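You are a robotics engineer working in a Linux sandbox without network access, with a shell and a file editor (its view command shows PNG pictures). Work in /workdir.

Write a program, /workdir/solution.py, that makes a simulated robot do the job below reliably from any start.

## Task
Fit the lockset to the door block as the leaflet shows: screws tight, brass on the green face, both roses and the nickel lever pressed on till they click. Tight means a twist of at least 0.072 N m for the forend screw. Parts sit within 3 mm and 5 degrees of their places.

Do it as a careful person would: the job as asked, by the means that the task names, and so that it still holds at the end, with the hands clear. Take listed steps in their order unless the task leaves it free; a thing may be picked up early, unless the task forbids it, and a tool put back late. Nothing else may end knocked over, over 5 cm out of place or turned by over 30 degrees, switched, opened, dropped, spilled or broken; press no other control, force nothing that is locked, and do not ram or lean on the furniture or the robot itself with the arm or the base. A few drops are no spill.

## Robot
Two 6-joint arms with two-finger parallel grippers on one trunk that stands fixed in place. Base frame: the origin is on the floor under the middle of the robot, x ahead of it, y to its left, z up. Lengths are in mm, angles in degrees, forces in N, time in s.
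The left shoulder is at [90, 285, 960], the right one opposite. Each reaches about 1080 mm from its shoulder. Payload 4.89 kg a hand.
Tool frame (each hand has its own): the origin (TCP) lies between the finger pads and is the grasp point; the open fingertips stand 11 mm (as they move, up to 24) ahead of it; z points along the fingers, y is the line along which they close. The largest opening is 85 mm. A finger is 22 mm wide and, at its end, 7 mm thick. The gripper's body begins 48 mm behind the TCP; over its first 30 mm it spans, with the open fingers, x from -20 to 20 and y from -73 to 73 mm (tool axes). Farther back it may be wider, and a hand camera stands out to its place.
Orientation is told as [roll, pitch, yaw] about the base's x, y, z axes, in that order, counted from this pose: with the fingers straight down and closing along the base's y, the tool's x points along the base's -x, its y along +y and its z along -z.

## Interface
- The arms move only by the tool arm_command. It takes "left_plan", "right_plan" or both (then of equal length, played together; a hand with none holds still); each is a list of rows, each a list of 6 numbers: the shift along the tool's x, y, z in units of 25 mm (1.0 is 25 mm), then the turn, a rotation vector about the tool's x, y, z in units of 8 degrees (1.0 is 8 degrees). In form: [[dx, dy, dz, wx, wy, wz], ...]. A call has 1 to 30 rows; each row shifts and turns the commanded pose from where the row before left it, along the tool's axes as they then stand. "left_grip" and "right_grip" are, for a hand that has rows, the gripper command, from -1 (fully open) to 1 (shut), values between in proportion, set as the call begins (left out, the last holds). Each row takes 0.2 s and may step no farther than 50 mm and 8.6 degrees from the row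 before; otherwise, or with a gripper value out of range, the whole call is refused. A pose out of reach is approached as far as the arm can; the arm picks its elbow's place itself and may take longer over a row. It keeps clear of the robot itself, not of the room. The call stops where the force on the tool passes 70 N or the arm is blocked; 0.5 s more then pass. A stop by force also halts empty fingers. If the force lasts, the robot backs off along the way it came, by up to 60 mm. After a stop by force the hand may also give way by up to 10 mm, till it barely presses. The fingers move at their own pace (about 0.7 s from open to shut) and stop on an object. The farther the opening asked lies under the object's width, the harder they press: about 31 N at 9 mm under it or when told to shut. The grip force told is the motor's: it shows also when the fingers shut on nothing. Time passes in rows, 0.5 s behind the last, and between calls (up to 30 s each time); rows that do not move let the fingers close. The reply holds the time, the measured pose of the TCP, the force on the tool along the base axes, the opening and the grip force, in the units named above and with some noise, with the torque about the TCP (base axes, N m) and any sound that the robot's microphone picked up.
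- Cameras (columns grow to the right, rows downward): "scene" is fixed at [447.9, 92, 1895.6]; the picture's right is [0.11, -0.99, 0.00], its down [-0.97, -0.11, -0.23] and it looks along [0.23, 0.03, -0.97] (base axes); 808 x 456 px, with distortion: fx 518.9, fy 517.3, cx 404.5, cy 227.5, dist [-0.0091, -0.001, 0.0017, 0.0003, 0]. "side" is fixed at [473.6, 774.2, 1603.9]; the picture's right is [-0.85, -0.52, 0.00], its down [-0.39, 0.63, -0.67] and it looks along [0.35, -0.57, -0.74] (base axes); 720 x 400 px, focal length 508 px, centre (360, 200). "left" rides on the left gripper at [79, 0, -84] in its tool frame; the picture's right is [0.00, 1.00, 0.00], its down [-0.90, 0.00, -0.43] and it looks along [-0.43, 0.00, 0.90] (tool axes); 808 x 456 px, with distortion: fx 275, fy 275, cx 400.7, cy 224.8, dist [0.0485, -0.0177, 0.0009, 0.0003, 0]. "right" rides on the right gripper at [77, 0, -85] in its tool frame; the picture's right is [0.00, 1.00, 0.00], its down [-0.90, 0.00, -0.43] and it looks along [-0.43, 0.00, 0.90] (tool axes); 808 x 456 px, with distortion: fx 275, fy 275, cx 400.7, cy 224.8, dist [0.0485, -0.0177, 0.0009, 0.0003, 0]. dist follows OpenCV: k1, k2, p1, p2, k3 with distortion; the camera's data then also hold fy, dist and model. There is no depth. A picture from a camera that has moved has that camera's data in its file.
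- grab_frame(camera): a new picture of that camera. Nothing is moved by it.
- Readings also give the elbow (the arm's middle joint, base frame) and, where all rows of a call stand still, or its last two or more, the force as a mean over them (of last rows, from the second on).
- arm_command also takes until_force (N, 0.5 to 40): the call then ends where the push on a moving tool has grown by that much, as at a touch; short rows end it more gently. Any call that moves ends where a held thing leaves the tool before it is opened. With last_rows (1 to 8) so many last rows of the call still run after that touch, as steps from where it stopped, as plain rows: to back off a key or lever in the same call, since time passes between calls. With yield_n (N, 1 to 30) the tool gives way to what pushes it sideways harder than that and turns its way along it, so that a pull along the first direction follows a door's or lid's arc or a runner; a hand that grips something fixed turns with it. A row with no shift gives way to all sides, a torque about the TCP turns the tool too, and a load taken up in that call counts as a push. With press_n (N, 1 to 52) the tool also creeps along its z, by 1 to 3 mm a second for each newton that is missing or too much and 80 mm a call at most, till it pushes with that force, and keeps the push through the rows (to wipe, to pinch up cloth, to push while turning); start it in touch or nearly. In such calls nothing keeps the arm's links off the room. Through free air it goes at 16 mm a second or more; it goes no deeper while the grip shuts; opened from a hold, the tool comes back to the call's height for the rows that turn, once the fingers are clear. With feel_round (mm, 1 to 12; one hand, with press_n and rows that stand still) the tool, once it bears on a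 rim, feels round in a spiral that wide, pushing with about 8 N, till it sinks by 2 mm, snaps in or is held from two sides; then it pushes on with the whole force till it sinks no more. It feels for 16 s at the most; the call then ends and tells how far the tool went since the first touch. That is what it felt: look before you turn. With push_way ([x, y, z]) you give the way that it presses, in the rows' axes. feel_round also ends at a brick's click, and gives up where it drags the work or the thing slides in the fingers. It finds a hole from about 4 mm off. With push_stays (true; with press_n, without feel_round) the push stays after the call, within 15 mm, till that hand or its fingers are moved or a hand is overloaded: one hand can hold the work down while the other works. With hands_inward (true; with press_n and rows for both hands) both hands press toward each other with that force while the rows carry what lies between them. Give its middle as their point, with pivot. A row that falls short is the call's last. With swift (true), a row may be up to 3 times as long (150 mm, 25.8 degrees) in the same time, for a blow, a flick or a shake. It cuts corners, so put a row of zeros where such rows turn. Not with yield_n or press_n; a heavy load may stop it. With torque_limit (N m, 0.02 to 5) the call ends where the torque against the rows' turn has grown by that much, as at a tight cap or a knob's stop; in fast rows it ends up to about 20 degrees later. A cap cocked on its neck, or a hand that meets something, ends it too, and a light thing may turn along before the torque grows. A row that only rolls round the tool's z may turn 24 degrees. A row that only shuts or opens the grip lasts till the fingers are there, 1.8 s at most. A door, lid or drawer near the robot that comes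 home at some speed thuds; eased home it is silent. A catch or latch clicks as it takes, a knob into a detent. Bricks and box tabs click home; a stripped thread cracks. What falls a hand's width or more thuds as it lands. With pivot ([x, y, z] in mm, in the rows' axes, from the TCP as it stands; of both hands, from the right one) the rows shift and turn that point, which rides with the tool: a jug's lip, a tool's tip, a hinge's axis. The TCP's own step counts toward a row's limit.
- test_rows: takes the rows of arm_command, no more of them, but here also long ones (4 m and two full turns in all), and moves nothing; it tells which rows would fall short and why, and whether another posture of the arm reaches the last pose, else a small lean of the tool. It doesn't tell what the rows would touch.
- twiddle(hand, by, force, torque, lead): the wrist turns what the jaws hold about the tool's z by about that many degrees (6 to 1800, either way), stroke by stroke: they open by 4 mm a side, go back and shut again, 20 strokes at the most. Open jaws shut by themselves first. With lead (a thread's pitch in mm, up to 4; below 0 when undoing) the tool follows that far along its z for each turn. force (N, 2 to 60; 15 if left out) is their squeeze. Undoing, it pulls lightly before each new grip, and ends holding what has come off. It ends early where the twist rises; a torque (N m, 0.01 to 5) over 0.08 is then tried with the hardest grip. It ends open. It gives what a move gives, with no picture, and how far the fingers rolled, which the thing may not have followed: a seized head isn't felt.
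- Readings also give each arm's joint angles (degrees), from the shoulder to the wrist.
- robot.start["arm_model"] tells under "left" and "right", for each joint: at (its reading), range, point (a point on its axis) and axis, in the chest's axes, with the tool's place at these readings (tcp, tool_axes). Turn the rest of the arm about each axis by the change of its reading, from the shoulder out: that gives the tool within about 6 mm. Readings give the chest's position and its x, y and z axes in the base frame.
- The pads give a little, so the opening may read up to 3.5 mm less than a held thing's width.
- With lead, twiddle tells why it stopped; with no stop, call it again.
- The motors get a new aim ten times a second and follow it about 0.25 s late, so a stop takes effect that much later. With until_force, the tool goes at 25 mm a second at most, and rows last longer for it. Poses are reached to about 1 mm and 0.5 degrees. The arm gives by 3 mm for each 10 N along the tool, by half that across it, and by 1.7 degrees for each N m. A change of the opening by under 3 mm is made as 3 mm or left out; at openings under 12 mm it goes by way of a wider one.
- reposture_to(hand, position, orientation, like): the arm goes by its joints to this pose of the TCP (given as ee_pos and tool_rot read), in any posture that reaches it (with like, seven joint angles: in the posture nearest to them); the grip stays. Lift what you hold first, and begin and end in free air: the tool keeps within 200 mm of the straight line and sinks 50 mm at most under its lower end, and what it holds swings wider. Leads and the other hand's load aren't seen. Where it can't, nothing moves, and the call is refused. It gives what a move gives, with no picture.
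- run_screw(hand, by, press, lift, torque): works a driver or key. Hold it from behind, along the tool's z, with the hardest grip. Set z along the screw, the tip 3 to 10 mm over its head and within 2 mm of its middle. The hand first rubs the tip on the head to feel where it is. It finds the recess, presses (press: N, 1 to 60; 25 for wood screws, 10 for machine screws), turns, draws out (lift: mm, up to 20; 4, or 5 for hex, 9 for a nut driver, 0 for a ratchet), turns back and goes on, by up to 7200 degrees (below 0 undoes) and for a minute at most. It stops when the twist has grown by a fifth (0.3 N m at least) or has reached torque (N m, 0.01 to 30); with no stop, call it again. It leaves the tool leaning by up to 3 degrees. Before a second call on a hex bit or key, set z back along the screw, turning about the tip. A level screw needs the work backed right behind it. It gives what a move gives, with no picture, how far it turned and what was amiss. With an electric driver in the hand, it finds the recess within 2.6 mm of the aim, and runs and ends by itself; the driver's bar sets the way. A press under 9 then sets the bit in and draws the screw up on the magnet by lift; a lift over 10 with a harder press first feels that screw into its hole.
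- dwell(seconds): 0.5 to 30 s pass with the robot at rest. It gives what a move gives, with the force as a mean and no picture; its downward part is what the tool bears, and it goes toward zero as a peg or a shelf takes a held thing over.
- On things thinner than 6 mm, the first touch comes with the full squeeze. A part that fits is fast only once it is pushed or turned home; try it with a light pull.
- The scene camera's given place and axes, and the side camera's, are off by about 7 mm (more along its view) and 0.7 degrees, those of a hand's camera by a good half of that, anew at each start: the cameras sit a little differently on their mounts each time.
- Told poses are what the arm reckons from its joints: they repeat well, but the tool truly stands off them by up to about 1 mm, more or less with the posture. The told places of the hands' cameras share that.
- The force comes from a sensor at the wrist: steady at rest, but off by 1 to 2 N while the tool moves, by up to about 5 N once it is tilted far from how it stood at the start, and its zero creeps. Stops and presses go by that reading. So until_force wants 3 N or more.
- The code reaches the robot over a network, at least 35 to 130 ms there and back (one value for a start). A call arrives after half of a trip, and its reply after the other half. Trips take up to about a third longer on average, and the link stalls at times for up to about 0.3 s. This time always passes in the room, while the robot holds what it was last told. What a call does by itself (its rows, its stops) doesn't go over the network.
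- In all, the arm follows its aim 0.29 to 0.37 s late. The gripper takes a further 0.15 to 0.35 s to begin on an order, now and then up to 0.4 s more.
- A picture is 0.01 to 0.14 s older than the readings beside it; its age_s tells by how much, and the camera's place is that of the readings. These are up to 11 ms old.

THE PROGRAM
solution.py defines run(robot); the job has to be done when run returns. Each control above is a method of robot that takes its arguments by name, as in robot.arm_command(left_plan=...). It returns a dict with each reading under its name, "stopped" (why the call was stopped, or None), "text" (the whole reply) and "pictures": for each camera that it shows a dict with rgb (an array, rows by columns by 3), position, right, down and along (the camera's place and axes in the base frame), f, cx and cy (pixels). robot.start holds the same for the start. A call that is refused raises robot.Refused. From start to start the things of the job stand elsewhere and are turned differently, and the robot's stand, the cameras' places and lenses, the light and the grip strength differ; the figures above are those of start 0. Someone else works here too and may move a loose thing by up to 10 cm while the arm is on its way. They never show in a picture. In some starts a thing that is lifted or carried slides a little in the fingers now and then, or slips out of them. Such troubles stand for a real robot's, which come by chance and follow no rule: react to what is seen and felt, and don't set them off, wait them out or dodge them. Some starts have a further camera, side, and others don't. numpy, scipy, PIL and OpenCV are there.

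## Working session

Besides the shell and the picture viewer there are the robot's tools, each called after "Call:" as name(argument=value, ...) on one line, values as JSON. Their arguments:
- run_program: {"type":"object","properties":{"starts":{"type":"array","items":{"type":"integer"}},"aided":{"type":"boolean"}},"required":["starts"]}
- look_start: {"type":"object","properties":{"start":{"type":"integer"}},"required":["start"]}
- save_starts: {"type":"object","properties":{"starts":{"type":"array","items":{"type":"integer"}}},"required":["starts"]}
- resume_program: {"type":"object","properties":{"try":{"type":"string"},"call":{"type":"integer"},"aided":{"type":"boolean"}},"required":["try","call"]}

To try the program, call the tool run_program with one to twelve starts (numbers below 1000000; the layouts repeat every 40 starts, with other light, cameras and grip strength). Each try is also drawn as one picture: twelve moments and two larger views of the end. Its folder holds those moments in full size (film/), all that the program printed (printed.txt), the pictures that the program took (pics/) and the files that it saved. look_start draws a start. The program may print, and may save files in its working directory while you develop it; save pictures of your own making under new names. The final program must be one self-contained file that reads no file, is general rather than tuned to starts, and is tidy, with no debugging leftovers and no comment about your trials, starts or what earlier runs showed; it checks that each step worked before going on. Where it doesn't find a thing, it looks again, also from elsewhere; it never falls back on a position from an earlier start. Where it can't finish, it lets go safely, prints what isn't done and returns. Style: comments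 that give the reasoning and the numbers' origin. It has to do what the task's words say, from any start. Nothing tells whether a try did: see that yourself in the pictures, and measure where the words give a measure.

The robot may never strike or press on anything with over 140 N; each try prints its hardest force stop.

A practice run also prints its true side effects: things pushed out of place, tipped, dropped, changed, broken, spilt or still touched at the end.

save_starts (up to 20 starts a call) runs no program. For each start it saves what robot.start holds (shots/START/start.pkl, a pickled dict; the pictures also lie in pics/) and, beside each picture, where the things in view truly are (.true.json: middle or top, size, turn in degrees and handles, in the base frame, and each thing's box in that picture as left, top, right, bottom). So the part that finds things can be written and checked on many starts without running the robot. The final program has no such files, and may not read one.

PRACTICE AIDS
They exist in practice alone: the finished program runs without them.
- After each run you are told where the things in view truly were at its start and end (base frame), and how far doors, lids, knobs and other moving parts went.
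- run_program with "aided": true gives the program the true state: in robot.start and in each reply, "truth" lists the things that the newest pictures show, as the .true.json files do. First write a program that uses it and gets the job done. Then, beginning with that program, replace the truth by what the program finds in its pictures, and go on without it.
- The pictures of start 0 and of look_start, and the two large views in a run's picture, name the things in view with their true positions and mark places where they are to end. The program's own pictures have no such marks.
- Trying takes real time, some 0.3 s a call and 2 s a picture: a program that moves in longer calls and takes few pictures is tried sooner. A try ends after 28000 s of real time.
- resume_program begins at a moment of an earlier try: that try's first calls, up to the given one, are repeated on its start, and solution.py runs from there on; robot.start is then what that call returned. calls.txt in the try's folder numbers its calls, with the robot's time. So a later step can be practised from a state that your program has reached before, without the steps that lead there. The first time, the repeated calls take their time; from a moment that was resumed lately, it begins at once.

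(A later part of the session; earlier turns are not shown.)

```bash
cd /workdir; ls -la . src tmp | head -120
```

```text
.:
total 120
drwxr-xr-x  9 agent agent  4096 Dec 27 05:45 .
drwxr-xr-x 22 root  root   4096 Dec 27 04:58 ..
-rw-r--r--  1 agent agent    49 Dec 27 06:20 be.sh
-rw-r--r--  1 agent agent    91 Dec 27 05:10 build_e.sh
drwxr-xr-x  2 agent agent  4096 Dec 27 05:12 dev
drwxr-xr-x  2 agent agent  4096 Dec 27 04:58 pics
drwxr-xr-x 51 agent agent  4096 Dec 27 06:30 runs
drwxr-xr-x 42 agent agent  4096 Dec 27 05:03 shots
-rw-r--r--  1 agent agent 66934 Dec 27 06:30 solution.py
drwxr-xr-x  2 agent agent  4096 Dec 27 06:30 src
drwxr-xr-x  3 agent agent  4096 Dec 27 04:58 start0
drwxr-xr-x  2 agent agent  4096 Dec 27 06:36 tmp

src:
total 144
drwxr-xr-x 2 agent agent  4096 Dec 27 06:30 .
drwxr-xr-x 9 agent agent  4096 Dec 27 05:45 ..
-rw-r--r-- 1 agent agent     1 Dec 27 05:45 e_0.py
-rw-r--r-- 1 agent agent  2622 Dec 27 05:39 e_1.py
-rw-r--r-- 1 agent agent   703 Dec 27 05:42 e_1b.py
-rw-r--r-- 1 agent agent   475 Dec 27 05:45 e_2.py
-rw-r--r-- 1 agent agent  1137 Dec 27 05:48 e_3.py
-rw-r--r-- 1 agent agent   632 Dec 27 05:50 e_4.py
-rw-r--r-- 1 agent agent  1717 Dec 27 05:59 e_5.py
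-rw-r--r-- 1 agent agent   407 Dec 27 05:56 e_6.py
-rw-r--r-- 1 agent agent   936 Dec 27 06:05 e_7.py
-rw-r--r-- 1 agent agent   806 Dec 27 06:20 e_8.py
-rw-r--r-- 1 agent agent   626 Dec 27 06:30 e_9.py
-rw-r--r-- 1 agent agent  4105 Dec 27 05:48 e_x.py
-rw-r--r-- 1 agent agent  5052 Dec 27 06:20 p0_math.py
-rw-r--r-- 1 agent agent  6393 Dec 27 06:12 p1_arm.py
-rw-r--r-- 1 agent agent 10468 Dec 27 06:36 p2_parts.py
-rw-r--r-- 1 agent agent 21052 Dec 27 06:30 p3_vision.py
-rw-r--r-- 1 agent agent  7191 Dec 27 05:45 p4_motion.py
-rw-r--r-- 1 agent agent 15894 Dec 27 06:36 p5_plan.py
-rw-r--r-- 1 agent agent  7032 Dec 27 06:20 p6_eyes.py

tmp:
total 13176
drwxr-xr-x 2 agent agent    4096 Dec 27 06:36 .
drwxr-xr-x 9 agent agent    4096 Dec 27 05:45 ..
-rw-r--r-- 1 agent agent    1897 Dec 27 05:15 ba0.py
-rw-r--r-- 1 agent agent     293 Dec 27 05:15 cal0.pkl
-rw-r--r-- 1 agent agent   10957 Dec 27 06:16 cal28.pkl
-rw-r--r-- 1 agent agent    1076 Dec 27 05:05 kin0.py
-rw-r--r-- 1 agent agent      98 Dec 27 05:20 last.sh
-rw-r--r-- 1 agent agent   97296 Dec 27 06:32 layouts.pkl
-rw-r--r-- 1 agent agent    5299 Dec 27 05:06 lib0.py
-rw-r--r-- 1 agent agent     846 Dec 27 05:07 m1.py
-rw-r--r-- 1 agent agent     900 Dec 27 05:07 meas.py
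-rw-r--r-- 1 agent agent    1069 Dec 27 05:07 mont.py
-rw-r--r-- 1 agent agent     772 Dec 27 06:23 o1
-rw-r--r-- 1 agent agent     777 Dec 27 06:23 o2
-rw-r--r-- 1 agent agent    1419 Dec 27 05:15 ortho.py
-rw-r--r-- 1 agent agent    2507 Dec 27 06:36 pl.py
-rw-r--r-- 1 agent agent 4212422 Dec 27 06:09 s0.png
-rw-r--r-- 1 agent agent 4305081 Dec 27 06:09 s1.png
-rw-r--r-- 1 agent agent 1160423 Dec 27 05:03 sheet0.jpg
-rw-r--r-- 1 agent agent 1166507 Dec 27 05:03 sheet1.jpg
-rw-r--r-- 1 agent agent 1187647 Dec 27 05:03 sheet2.jpg
-rw-r--r-- 1 agent agent 1217385 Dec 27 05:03 sheet3.jpg
-rw-r--r-- 1 agent agent     563 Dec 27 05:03 stats.py
-rw-r--r-- 1 agent agent     672 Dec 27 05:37 t1.py
-rw-r--r-- 1 agent agent     898 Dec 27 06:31 t10.py
-rw-r--r-- 1 agent agent    1942 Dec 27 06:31 t11.py
-rw-r--r-- 1 agent agent     250 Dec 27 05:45 t2.py
-rw-r--r-- 1 agent agent    1238 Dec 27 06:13 t3.py
-rw-r--r-- 1 agent agent    3264 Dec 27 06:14 t4.py
-rw-r--r-- 1 agent agent     957 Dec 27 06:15 t5.py
-rw-r--r-- 1 agent agent     890 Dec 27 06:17 t6.py
-rw-r--r-- 1 agent agent    1314 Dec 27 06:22 t7.py
-rw-r--r-- 1 agent agent    1299 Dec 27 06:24 t8.py
-rw-r--r-- 1 agent agent    1152 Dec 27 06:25 t9.py
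-rw-r--r-- 1 agent agent    4189 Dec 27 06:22 v.py
```

```bash
cd /workdir/src; cat p0_*.py p1_*.py p2_*.py
```

```text
import collections
import functools
import itertools
import math

import cv2
import numpy as np
from scipy.ndimage import maximum_filter
from scipy.optimize import least_squares
from scipy.sparse.csgraph import dijkstra
from scipy.spatial.distance import cdist
from scipy.spatial.transform import Rotation

HANDS = ("left", "right")
OTHER = {"left": "right", "right": "left"}
X, Y, Z = np.eye(3)
CORNERS = np.array([[1, 1], [-1, 1], [-1, -1], [1, -1]])


class Trouble(Exception):
    """A step did not work out; the caller may try it another way."""


class NoWay(Trouble):
    """A move was not even begun, for want of reach or of room."""


# ---------------------------------------------------------------------------
# Poses are 4 x 4 matrices, in millimetres and degrees.
# ---------------------------------------------------------------------------

def unit(v):
    v = np.asarray(v, float)
    return v / np.maximum(np.linalg.norm(v, axis=-1, keepdims=True), 1e-9)


def shift(*v):
    pose = np.eye(4)
    pose[:3, 3] = v[0] if len(v) == 1 else v
    return pose


def turn(axis, degrees):
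    pose = np.eye(4)
    pose[:3, :3] = Rotation.from_rotvec(unit(axis) * degrees, degrees=True).as_matrix()
    return pose


def frame(origin, z, x):
    """The pose at origin with this z axis, and its x axis as near to x as can be."""
    z = unit(z)
    y = unit(np.cross(z, x))
    pose = shift(origin)
    pose[:3, :3] = np.array([np.cross(y, z), y, z]).T
    return pose


def inv(pose):
    return np.linalg.inv(pose)


def carry(pose, points):
    """Points given in a pose's own axes, in the axes that the pose is given in."""
    return np.asarray(points, float) @ np.swapaxes(pose[..., :3, :3], -1, -2) + (
        pose[..., None, :3, 3] if pose.ndim > 2 else pose[:3, 3])


def pose_of(step):
    """Six numbers (a shift, then a rotation vector) as a pose."""
    pose = shift(step[:3])
    pose[:3, :3] = Rotation.from_rotvec(step[3:], degrees=True).as_matrix()
    return pose


def step_of(pose):
    return np.r_[pose[:3, 3], Rotation.from_matrix(pose[:3, :3]).as_rotvec(degrees=True)]


def apart(a, b):
    """The distance and the angle between two poses."""
    step = step_of(inv(a) @ b)
    return np.linalg.norm(step[:3]), np.linalg.norm(step[3:])


def line(a, b, count):
    """count poses on the straight way from a (left out) to b."""
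    step = step_of(inv(a) @ b)
    return np.array([a @ pose_of(step * k / count) for k in range(1, count + 1)])


class Solid:
    """A prism whose section is a rounded rectangle: a box, a round bar or an oval bar."""

    def __init__(self, pose, size, corner=0.0):
        self.pose, self.size, self.corner = pose, np.asarray(size, float), corner

    def at(self, pose):
        return Solid(pose @ self.pose, self.size, self.corner)

    def balls(self):
        """Balls (x, y, z, radius) that about fill the prism."""
        radius = max(self.size.min() / 2, 4.0)
        free = np.maximum(self.size / 2 - radius, 0)
        grid = np.array(list(itertools.product(
            *[np.linspace(-f, f, 1 + math.ceil(f / max(radius * 0.8, 6))) for f in free])))
        if self.corner > radius:
            core = self.size[:2] / 2 - self.corner
            nearest = np.clip(grid[:, :2], -core, core)
            out = grid[:, :2] - nearest
            reach = np.minimum(np.linalg.norm(out, axis=1, keepdims=True), self.corner - radius)
            grid[:, :2] = nearest + unit(out) * reach
        return np.c_[carry(self.pose, grid), np.full(len(grid), radius)]


def box(x, y, z, corner=0.0):
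    """The prism between these limits, with its upright edges rounded."""
    limits = np.array([x, y, z], float)
    return Solid(shift(limits.mean(1)), limits[:, 1] - limits[:, 0], corner)


def bar(a, b, diameter):
    a, b = np.asarray(a, float), np.asarray(b, float)
    side = X if abs(unit(b - a)[0]) < 0.9 else Y
    return Solid(frame((a + b) / 2, b - a, side),
                 (diameter, diameter, np.linalg.norm(b - a)), diameter / 2)


class Solids:
    """Several solids, laid out so that many points can be tested at once."""

    def __init__(self, solids):
        back = np.array([inv(s.pose) for s in solids], np.float32)
        self.axes = [np.ascontiguousarray(back[:, k, :3].T) for k in range(3)]
        self.origin = [back[:, k, 3] for k in range(3)]
        self.corner = np.array([s.corner for s in solids], np.float32)
        self.half = np.array([s.size / 2 for s in solids], np.float32).T

    def distance(self, points):
        """The signed distance from each point to the nearest solid."""
        points = points.astype(np.float32)
        x, y, z = (np.abs(points @ self.axes[k] + self.origin[k]) - self.half[k] for k in range(3))
        x, y = x + self.corner, y + self.corner
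        flat = (np.sqrt(np.maximum(x, 0) ** 2 + np.maximum(y, 0) ** 2)
                + np.minimum(np.maximum(x, y), 0) - self.corner)
        return (np.sqrt(np.maximum(flat, 0) ** 2 + np.maximum(z, 0) ** 2)
                + np.minimum(np.maximum(flat, z), 0)).min(-1)


# ---------------------------------------------------------------------------
# The arms.  The lengths and ranges are those of robot.start["arm_model"]; the
# left arm is the mirror image of the right one.
# ---------------------------------------------------------------------------

ARM_BASE = np.array([60.0, -420.0, 960.0])
UPPER_ARM, FOREARM, WRIST_OUT, WRIST_ON, TOOL_LENGTH = 425.0, 392.0, 134.0, 100.0, 242.0
# The shoulder's ranges are cut to the space before the robot, and the fifth
# joint's so that the wrist keeps to one posture, well off its singularities.
JOINT_RANGE = np.array([[-75, 100], [-60, 112], [10, 160], [-63, 270], [12, 164], [-172, 172]], float)
TOOL_AT_ZERO = np.array([[-1.0, 0, 0], [0, 0, 1], [0, 1, 0]])
MIRROR = np.diag([1.0, -1, 1, 1])
TOOL_DOWN = np.diag([-1.0, 1, -1])


def spin(axis, radians):
    """Rotation matrices about one of the base's axes, for an array of angles."""
    i, j = (axis + 1) % 3, (axis + 2) % 3
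    out = np.zeros(np.shape(radians) + (3, 3))
    out[..., axis, axis] = 1
    out[..., i, i] = out[..., j, j] = np.cos(radians)
    out[..., j, i] = np.sin(radians)
    out[..., i, j] = -np.sin(radians)
    return out


def forward(hand, joints):
    """For rows of joint angles: the arm's seven corner points, and the tool's pose."""
    q = np.radians(np.atleast_2d(joints))
    axes = spin(2, q[:, 0])
    across = axes[:, :, 1]
    axes = axes @ spin(1, q[:, 1])
    elbow = ARM_BASE + UPPER_ARM * axes[:, :, 2]
    axes = axes @ spin(1, q[:, 2])
    wrist = elbow + FOREARM * axes[:, :, 2]
    axes = axes @ spin(1, -q[:, 3])
    last = wrist + WRIST_OUT * across + WRIST_ON * axes[:, :, 0]
    axes = axes @ spin(0, -q[:, 4])
    tool = np.tile(np.eye(4), (len(q), 1, 1))
    tool[:, :3, 3] = last + TOOL_LENGTH * axes[:, :, 1]
    tool[:, :3, :3] = axes @ spin(1, q[:, 5]) @ TOOL_AT_ZERO
    points = np.stack([ARM_BASE + 138 * across, elbow + 138 * across, elbow + 7 * across,
                       wrist + 7 * across, wrist + WRIST_OUT * across, last, tool[:, :3, 3]], 1)
    if hand == "left":
        return points * [1, -1, 1], MIRROR @ tool @ MIRROR
    return points, tool


def joints_for(hand, tool):
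    """The joint angles for one or many tool poses; NaN where the arm is too short."""
    if hand == "left":
        tool = MIRROR @ tool @ MIRROR
    last = tool[..., :3, 3] - TOOL_LENGTH * tool[..., :3, 2] - ARM_BASE
    with np.errstate(invalid="ignore"):
        radial = np.sqrt(last[..., 0] ** 2 + last[..., 1] ** 2 - WRIST_OUT ** 2)
        q1 = np.arctan2(last[..., 1], last[..., 0]) - np.arctan2(WRIST_OUT, radial)
        m = spin(2, -q1) @ tool[..., :3, :3] @ TOOL_AT_ZERO.T
        q5 = np.arccos(np.clip(m[..., 1, 1], -1, 1))
        pitch = np.arctan2(-m[..., 0, 1], -m[..., 2, 1])
        q6 = np.arctan2(-m[..., 1, 0], m[..., 1, 2])
        out, up = radial - WRIST_ON * np.cos(pitch), last[..., 2] + WRIST_ON * np.sin(pitch)
        q3 = np.arccos((out ** 2 + up ** 2 - UPPER_ARM ** 2 - FOREARM ** 2) / (2 * UPPER_ARM * FOREARM))
        q2 = np.arctan2(out, up) - np.arctan2(FOREARM * np.sin(q3), UPPER_ARM + FOREARM * np.cos(q3))
    joints = np.degrees(np.stack([q1, q2, q3, q2 + q3 - pitch, q5, q6], -1))
    joints[..., 3] = (joints[..., 3] + 76) % 360 - 76
    return joints


def leeway(joints):
    """Degrees left to the nearest end of a joint's range; negative out of reach."""
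    room = np.minimum(joints - JOINT_RANGE[:, 0], JOINT_RANGE[:, 1] - joints).min(-1)
    return np.nan_to_num(room, nan=-99.0)


def link_balls():
    """Balls along the links, as weights of the corner points, and their radii."""
    weights, radii = [], []
    for a, b, first, last, count, radius in (
            (0, 1, 0.15, 1.0, 7, 56), (2, 1, 0.15, 1.08, 3, 60), (2, 3, 0.12, 0.9, 8, 42),
            (3, 4, -0.15, 1.0, 5, 43), (4, 5, 0.4, 1.1, 3, 43), (5, 6, -0.08, 0.2, 3, 43)):
        for share in np.linspace(first, last, count):
            weights.append(np.eye(7)[a] * (1 - share) + np.eye(7)[b] * share)
            radii.append(radius)
    return np.array(weights), np.array(radii, float)


LINK_WEIGHTS, LINK_RADII = link_balls()
LONG_LINKS = 18  # so many of these balls make up the upper arm, the elbow and the forearm
FINGER_BALLS = 18  # so many of a hand's balls make up the two fingers' ends


def fingertip(opening):
    """How far the fingertips stand ahead of the TCP: they swing on links 57 mm long."""
    return 24.1 - 57 + math.sqrt(57 ** 2 - (opening / 2 - 6) ** 2)


def hand_balls(opening):
    """The gripper with its camera as balls (x, y, z, radius), in the tool's axes.

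    Each radius includes the berth that this piece is to be given: next to none
    at the fingertips, more farther back, where an error of angle counts.
    """
    tip, half = fingertip(opening), opening / 2
    finger = [(x, half + 3.5, tip - 3.5, 3.5) for x in (-7.5, 0, 7.5)]
    finger += [(x, half + 6.5, tip - back, 7) for x in (-4.5, 4.5) for back in (12, 22, 32)]
    finger += [(x, half + out, tip - 45, 11) for x in (-5, 5) for out in (10, 22)]
    outer = 52 + 0.14 * opening
    finger += [(0, (half + 22 + outer) / 2, (tip - 113) / 2, 19), (0, outer - 4, -74, 22)]
    balls = [(x, side * y, z, r) for x, y, z, r in finger for side in (-1, 1)]
    balls += [(0, y, -68, 24) for y in (-22, 0, 22)] + [(0, y, -98, 38) for y in (-20, 20)]
    balls += [(0, 0, -130, 47), (0, 0, -162, 48), (-40, 0, -104, 30), (55, 0, -108, 22), (88, 0, -98, 29)]
    return np.array(balls, float)


def hand_solids(opening):
    """What of the gripper can stand in a camera's line of sight."""
    tip, half = fingertip(opening), opening / 2
    solids = [box((-22, 22), (-66, 66), (-100, -46)), bar((0, 0, -260), (0, 0, -95), 80)]
    for side in (0, 180):
        solids += [s.at(turn(Z, side)) for s in (
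            box((-11.5, 11.5), (half - 0.3, half + 8), (tip - 38, tip + 0.5)),
            box((-11.5, 11.5), (half + 6, half + 14), (tip - 38, tip - 5)),
            box((-16, 16), (half, half + 36), (-50, tip - 36)))]
    return solids



def arm_solids(hand, joints, tool, opening):
    """What of an arm can stand in a camera's line of sight."""
    points = forward(hand, joints)[0][0]
    links = [bar(points[a], points[b], diameter) for a, b, diameter in (
        (0, 1, 115), (1, 2, 125), (2, 3, 90), (3, 4, 95), (4, 5, 95))]
    return links + [s.at(tool) for s in hand_solids(opening)]

# ---------------------------------------------------------------------------
# The things.  Sizes were measured in close pictures from the hand cameras.
# The door's axes: origin in the middle of its upper edge, x along that edge
# from the cylinder's hole toward the spindle's, y out of the green face, z up.
# Every part's axes are laid so that it goes home along its own -z.
# ---------------------------------------------------------------------------

TABLE = 720.0
DOOR_HEIGHT = 180.0
FACE = 22.1                    # half the door's thickness
SPINDLE = np.array([30.0, 0.0, -57.0])
OVAL = np.array([-27.0, 0.0, -57.0])
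SCREW_HOLES = (68.0, -68.0)
PLATE, ROSE_HEIGHT = 6.4, 10.0  # how far a rose's base plate and the rose stand off the door


class Shape:
    """Solids, flat marks on them (holes, painted lines), and how many turns about z change nothing."""

    def __init__(self, solids, marks=(), turns=1):
        self.solids, self.marks = solids, list(marks)
        self.twins = np.array([turn(Z, 360 * k / turns) for k in range(turns)])
        self.balls = np.concatenate([s.balls() for s in solids])
        self.middle = np.average([s.pose[:3, 3] for s in solids], 0, [s.size.prod() for s in solids])

    def at(self, pose):
        return [s.at(pose) for s in self.solids]


def mark(middle, out, length, width, rounded=False):
    return Solid(frame(middle, out, X), (length, width, 0), rounded * width / 2)


DOOR = Shape(
    [box((-120, 120), (-FACE, FACE), (-112, 0)), box((-85, 85), (-FACE, FACE), (-169, -112)),
     box((-110, 110), (-60, 60), (-180, -169)), bar(SPINDLE - (FACE + PLATE) * Y, SPINDLE + (FACE + PLATE) * Y, 43.2),
     box((55.5, 82.5), (-45, 45), (-169, -131.4)), box((-82.5, -55.5), (-45, 45), (-169, -131.4))],
    [mark((0, 0, 0), Z, 160.8, 22.8), mark((0, 0, -3.2), Z, 108.6, 14.2), mark((0, 14.1, 0), Z, 240, 0)]
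    + [mark((x, 0, -3.2), Z, 4.3, 4.3, True) for x in SCREW_HOLES]
    + [mark(OVAL + FACE * out, out, 31.2, 18.1, True) for out in (Y, -Y)]
    + [mark(SPINDLE + (FACE + PLATE) * out, out, 13, 13, True) for out in (Y, -Y)])
LOCK = Shape([box((-80, 80), (-11, 11), (-2.6, 0)), box((-54, 54), (-6.5, 6.5), (-78.5, -2.6)),
              box((-44, -12), (-4.7, 4.7), (0, 18)), box((20.2, 39.6), (-5.8, 5.8), (0, 12.5))],
             [mark((x, 0, 0), Z, 5.4, 5.4, True) for x in SCREW_HOLES])
SCREW = Shape([bar((0, 0, -4), (0, 0, 0), 8.8), bar((0, 0, -24), (0, 0, -4), 4.2)], turns=24)
ROSE = Shape([bar((0, 0, 0), (0, 0, ROSE_HEIGHT), 51.6)],
             [mark((0, 0, ROSE_HEIGHT), Z, 12.1, 12.1, True), mark((0, 0, 0), -Z, 45, 45, True)], turns=24)
CYLINDER = Shape([box((-14.8, 14.8), (-8.3, 8.3), (-46, 0), 8.3), box((-19.3, 19.3), (-12.7, 12.7), (0, 3.5), 12.7),
                  bar((0, 0, 3.5), (0, 0, 11), 10.7), box((-13, 13), (-5, 5), (11, 27))], turns=2)
NICKEL_LEVER = Shape([bar((-8.8, 0, 46), (99.8, 0, 46), 18.7), bar((0, 0, 0), (0, 0, 46), 18)],
                     [mark((0, 0, 0), -Z, 8.6, 8.6)])
BRASS_LEVER = Shape(NICKEL_LEVER.solids + [box((-4, 4), (-4, 4), (-86.3, 0))])

# What else stands on the table, each with its origin on the table top.
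LOCK_IN_BLOCK = shift(0, 0, 90.8)
SLOTTED_BLOCK = Shape([box((-75, 75), (-30, 30), (0, 43.6))], turns=2)
DRILLED_BLOCK = Shape([box((-75, 75), (-28, 28), (0, 18))], turns=2)
TOOL_BLOCK = Shape([box((-95, 95), (-35, 35), (0, 70)), box((21, 63), (-21, 21), (100, 226), 6),
                    bar((-42, 0, 100), (-42, 0, 196), 30)])
LEAFLET = Shape([box((0, 297), (-210, 210), (-2, 0)).at(turn(Y, -63)), box((2, 193), (-210, 210), (0, 1))])

# The door's clamp is screwed to the table, so the table and the wall behind it are known with the door.
TABLE_CORNER, TABLE_SIZE = shift(-200, -650, -DOOR_HEIGHT), (560, 1300)  # less the strip by the wall
WALL = box((520, 700), (-3000, 3000), (-900, 1500))


def resting(shape, axis, degrees):
    """The pose in which a shape, tipped so far, lies on a table at height 0."""
    pose = turn(axis, degrees)
    low = min((s.pose[2, 3] - np.abs(s.pose[2, :3]) @ (s.size / 2 - s.corner * (X + Y))
               - s.corner * np.linalg.norm(s.pose[2, :2])) for s in shape.at(pose))
    return shift(0, 0, -low) @ pose


class Grasp:
    """A way to hold a part: the tool's pose in the part's axes, and the part's width there."""

    def __init__(self, pose, width, fits=True, spare=12, cost=0.0):
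        """fits tells whether the part can be put home so; spare is how much wider the fingers open."""
        self.pose, self.width, self.opening = pose, width, min(width + spare, 85)
        self.fits, self.cost = fits, cost


def pinch(point, closing, approach, tilt, depth, width, **more):
    """The grasp in which the pads meet a part at point, and reach depth past it along approach.

    Tilted about the closing line, they do so with one corner, and the point lies
    as far inside the pad's end as inside its side.
    """
    sine, cosine = abs(math.sin(math.radians(tilt))), math.cos(math.radians(tilt))
    inside = min(depth / (sine + cosine), 11) if tilt else 11
    ahead = (depth - inside * sine) / cosine
    return Grasp(frame(point, approach, np.cross(closing, approach)) @ turn(Y, tilt)
                 @ shift(np.sign(tilt) * (11 - inside), 0, ahead - fingertip(width)), width, cost=abs(tilt) / 40, **more)


class Part:
    """A loose thing: its shape, the ways to hold it, its place on the door, and where it is now."""

    def __init__(self, name, shape, brass, rests, grasps=(), home=None, stroke=0.0):
        """rests are the ways it can lie, the likeliest first; stroke is how far it goes in.

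        brass tells its colour where that is needed to know it, and is None elsewhere.
        """
        self.name, self.shape, self.brass, self.rests = name, shape, brass, rests
        self.home, self.stroke = home, stroke
        own = Solids(shape.solids)
        self.grasps = [g for g in grasps if all(
            (own.distance(carry(g.pose @ shift(0, 0, -back), balls[:, :3])) > balls[:, 3] - 0.6).all()
            for back, balls in ((0, hand_balls(g.width + 2)), (0, hand_balls(g.opening)),
                                (15, hand_balls(g.opening)), (30, hand_balls(g.opening))))]
        self.pose = None              # where it lies or sits, in the base frame, if that is known
        self.hand = self.grasp = None  # while it is held
        self.fitted = self.done = False
        self.fitters = HANDS


def lock_grasps():
    grasps = [pinch((-24, 0, 9), side * Y, -Z, tilt, 7.5, 10, spare=10)
              for side in (-1, 1) for tilt in (-35, -20, 0, 20, 35)]
    # Lying flat, it can only be taken across its whole height, between the two bolts.
    grasps += [pinch((4, 0, -39.2), a * Z, b * Y, tilt, 5, 78.5, fits=False)
               for a, b in itertools.product((-1, 1), repeat=2) for tilt in (-40, -20, 0, 20, 40)]
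    return grasps


def screw_grasps():
    # Across the head, which lies near the pads' edge so that most of the shank stands free.
    grasps = [Grasp(frame((0, 0, -2), -X, side * Z) @ turn(Y, side * lean)
                    @ shift(side * aside, 0, depth - fingertip(8.8)), 8.8, spare=8, cost=(side < 0) + abs(lean) / 20)
              for side in (1, -1) for lean, aside, depth in ((-6.5, 6, 3.3), (-14, 3, 1.5), (5, 6, 2.4))]
    # End to end it can only be carried to a better place.
    return grasps + [pinch((0, 0, -12), Z, -X, tilt, 1.6, 24, spare=8, fits=False) for tilt in (-30, 0, 30)]


def lever_grasps():
    # Flat on the corner, the pads square the lever up and push right behind its neck.
    grasps = [pinch((0, 0, 40), side * Y, turn(Y, angle)[:3, 0], 0, 14, 18.7, spare=16)
              for side in (-1, 1) for angle in (0, 20, 40, 60, 80)]
    for a, b in itertools.product((-1, 1), repeat=2):
        grasps += [pinch((0, 0, 22), a * X, b * Y, tilt, 8, 18, fits=False) for tilt in (-30, 0, 30)]
        grasps += [pinch((along, 0, 46), a * closing, b * approach, tilt, 8, 18.7, fits=False)
                   for along in (40, 65) for closing, approach in ((Z, Y), (Y, Z))
                   for tilt in (-45, -25, 0, 25, 45)]
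    return grasps


def make_parts():
    """The parts, in the order in which the leaflet fits them."""
    def on_face(place, side, height, x):
        return frame(place + side * (FACE + height) * Y, side * Y, x)

    def rose(name, side):
        # The fingertips stay 3.5 mm off the rose's back, or they meet the door before it snaps.
        grasps = [pinch((0, 0, 7), Y, -Z, tilt, 3.5, 51.6) for tilt in (-50, -35, -20, 0, 20, 35, 50)]
        grasps += [pinch((0, 0, 5), X, Z, tilt, 3.5, 51.6, fits=False) for tilt in (-40, -20, 0, 20, 40)]
        return Part(name, ROSE, side > 0, [resting(ROSE, X, 0), resting(ROSE, X, 180)], grasps,
                    on_face(SPINDLE, side, 0, Z), 11)

    def lever(name, side, shape, stroke):
        return Part(name, shape, side > 0, [resting(shape, X, -90), resting(shape, X, 90)], lever_grasps(),
                    on_face(SPINDLE, side, ROSE_HEIGHT, -Z), stroke)

    knob = [pinch((0, 0, 22), X, -Z, tilt, 11, 27) for tilt in (-55, -40, -20, 0, 20, 40, 55)]
    body = [pinch((0, 0, -24), X, side * Y, tilt, 7, 29.6, fits=False) for side in (-1, 1) for tilt in (-40, -20, 0, 20)]
    # A screw slides in freely until its head's top is 9.5 mm over the door; the rest is thread.
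    return [
        Part("mortise lock", LOCK, None, [LOCK_IN_BLOCK] + [resting(LOCK, X, tip) for tip in (86.6, -86.6, 0)],
             lock_grasps(), shift(0, 0, -0.5), 83),
        *[Part(name + " forend screw", SCREW, True, [resting(SCREW, Y, -83.5)], screw_grasps(), shift(x, 0, 9.5), 17)
          for name, x in zip(("far", "near"), SCREW_HOLES)],
        rose("nickel rose", -1),
        Part("thumbturn cylinder", CYLINDER, None, [resting(CYLINDER, X, 0), resting(CYLINDER, X, 84.5)],
             knob + body, on_face(OVAL, -1, 0, X), 50),
        rose("brass rose", 1),
        lever("brass lever", 1, BRASS_LEVER, 91),
        lever("nickel lever", -1, NICKEL_LEVER, 27)]


def make_furniture():
    """What else is on the table, the tallest first."""
    across = [pinch((x, 0, 34), Y, -Z, tilt, 12, 60) for x in (-55, -28, 0, 28, 55) for tilt in (-35, -15, 0, 15, 35)]
    return [Part("leaflet", LEAFLET, None, [np.eye(4)]), Part("tool block", TOOL_BLOCK, None, [np.eye(4)]),
            Part("slotted block", SLOTTED_BLOCK, None, [np.eye(4)], across),
            Part("drilled block", DRILLED_BLOCK, None, [np.eye(4)])]
```

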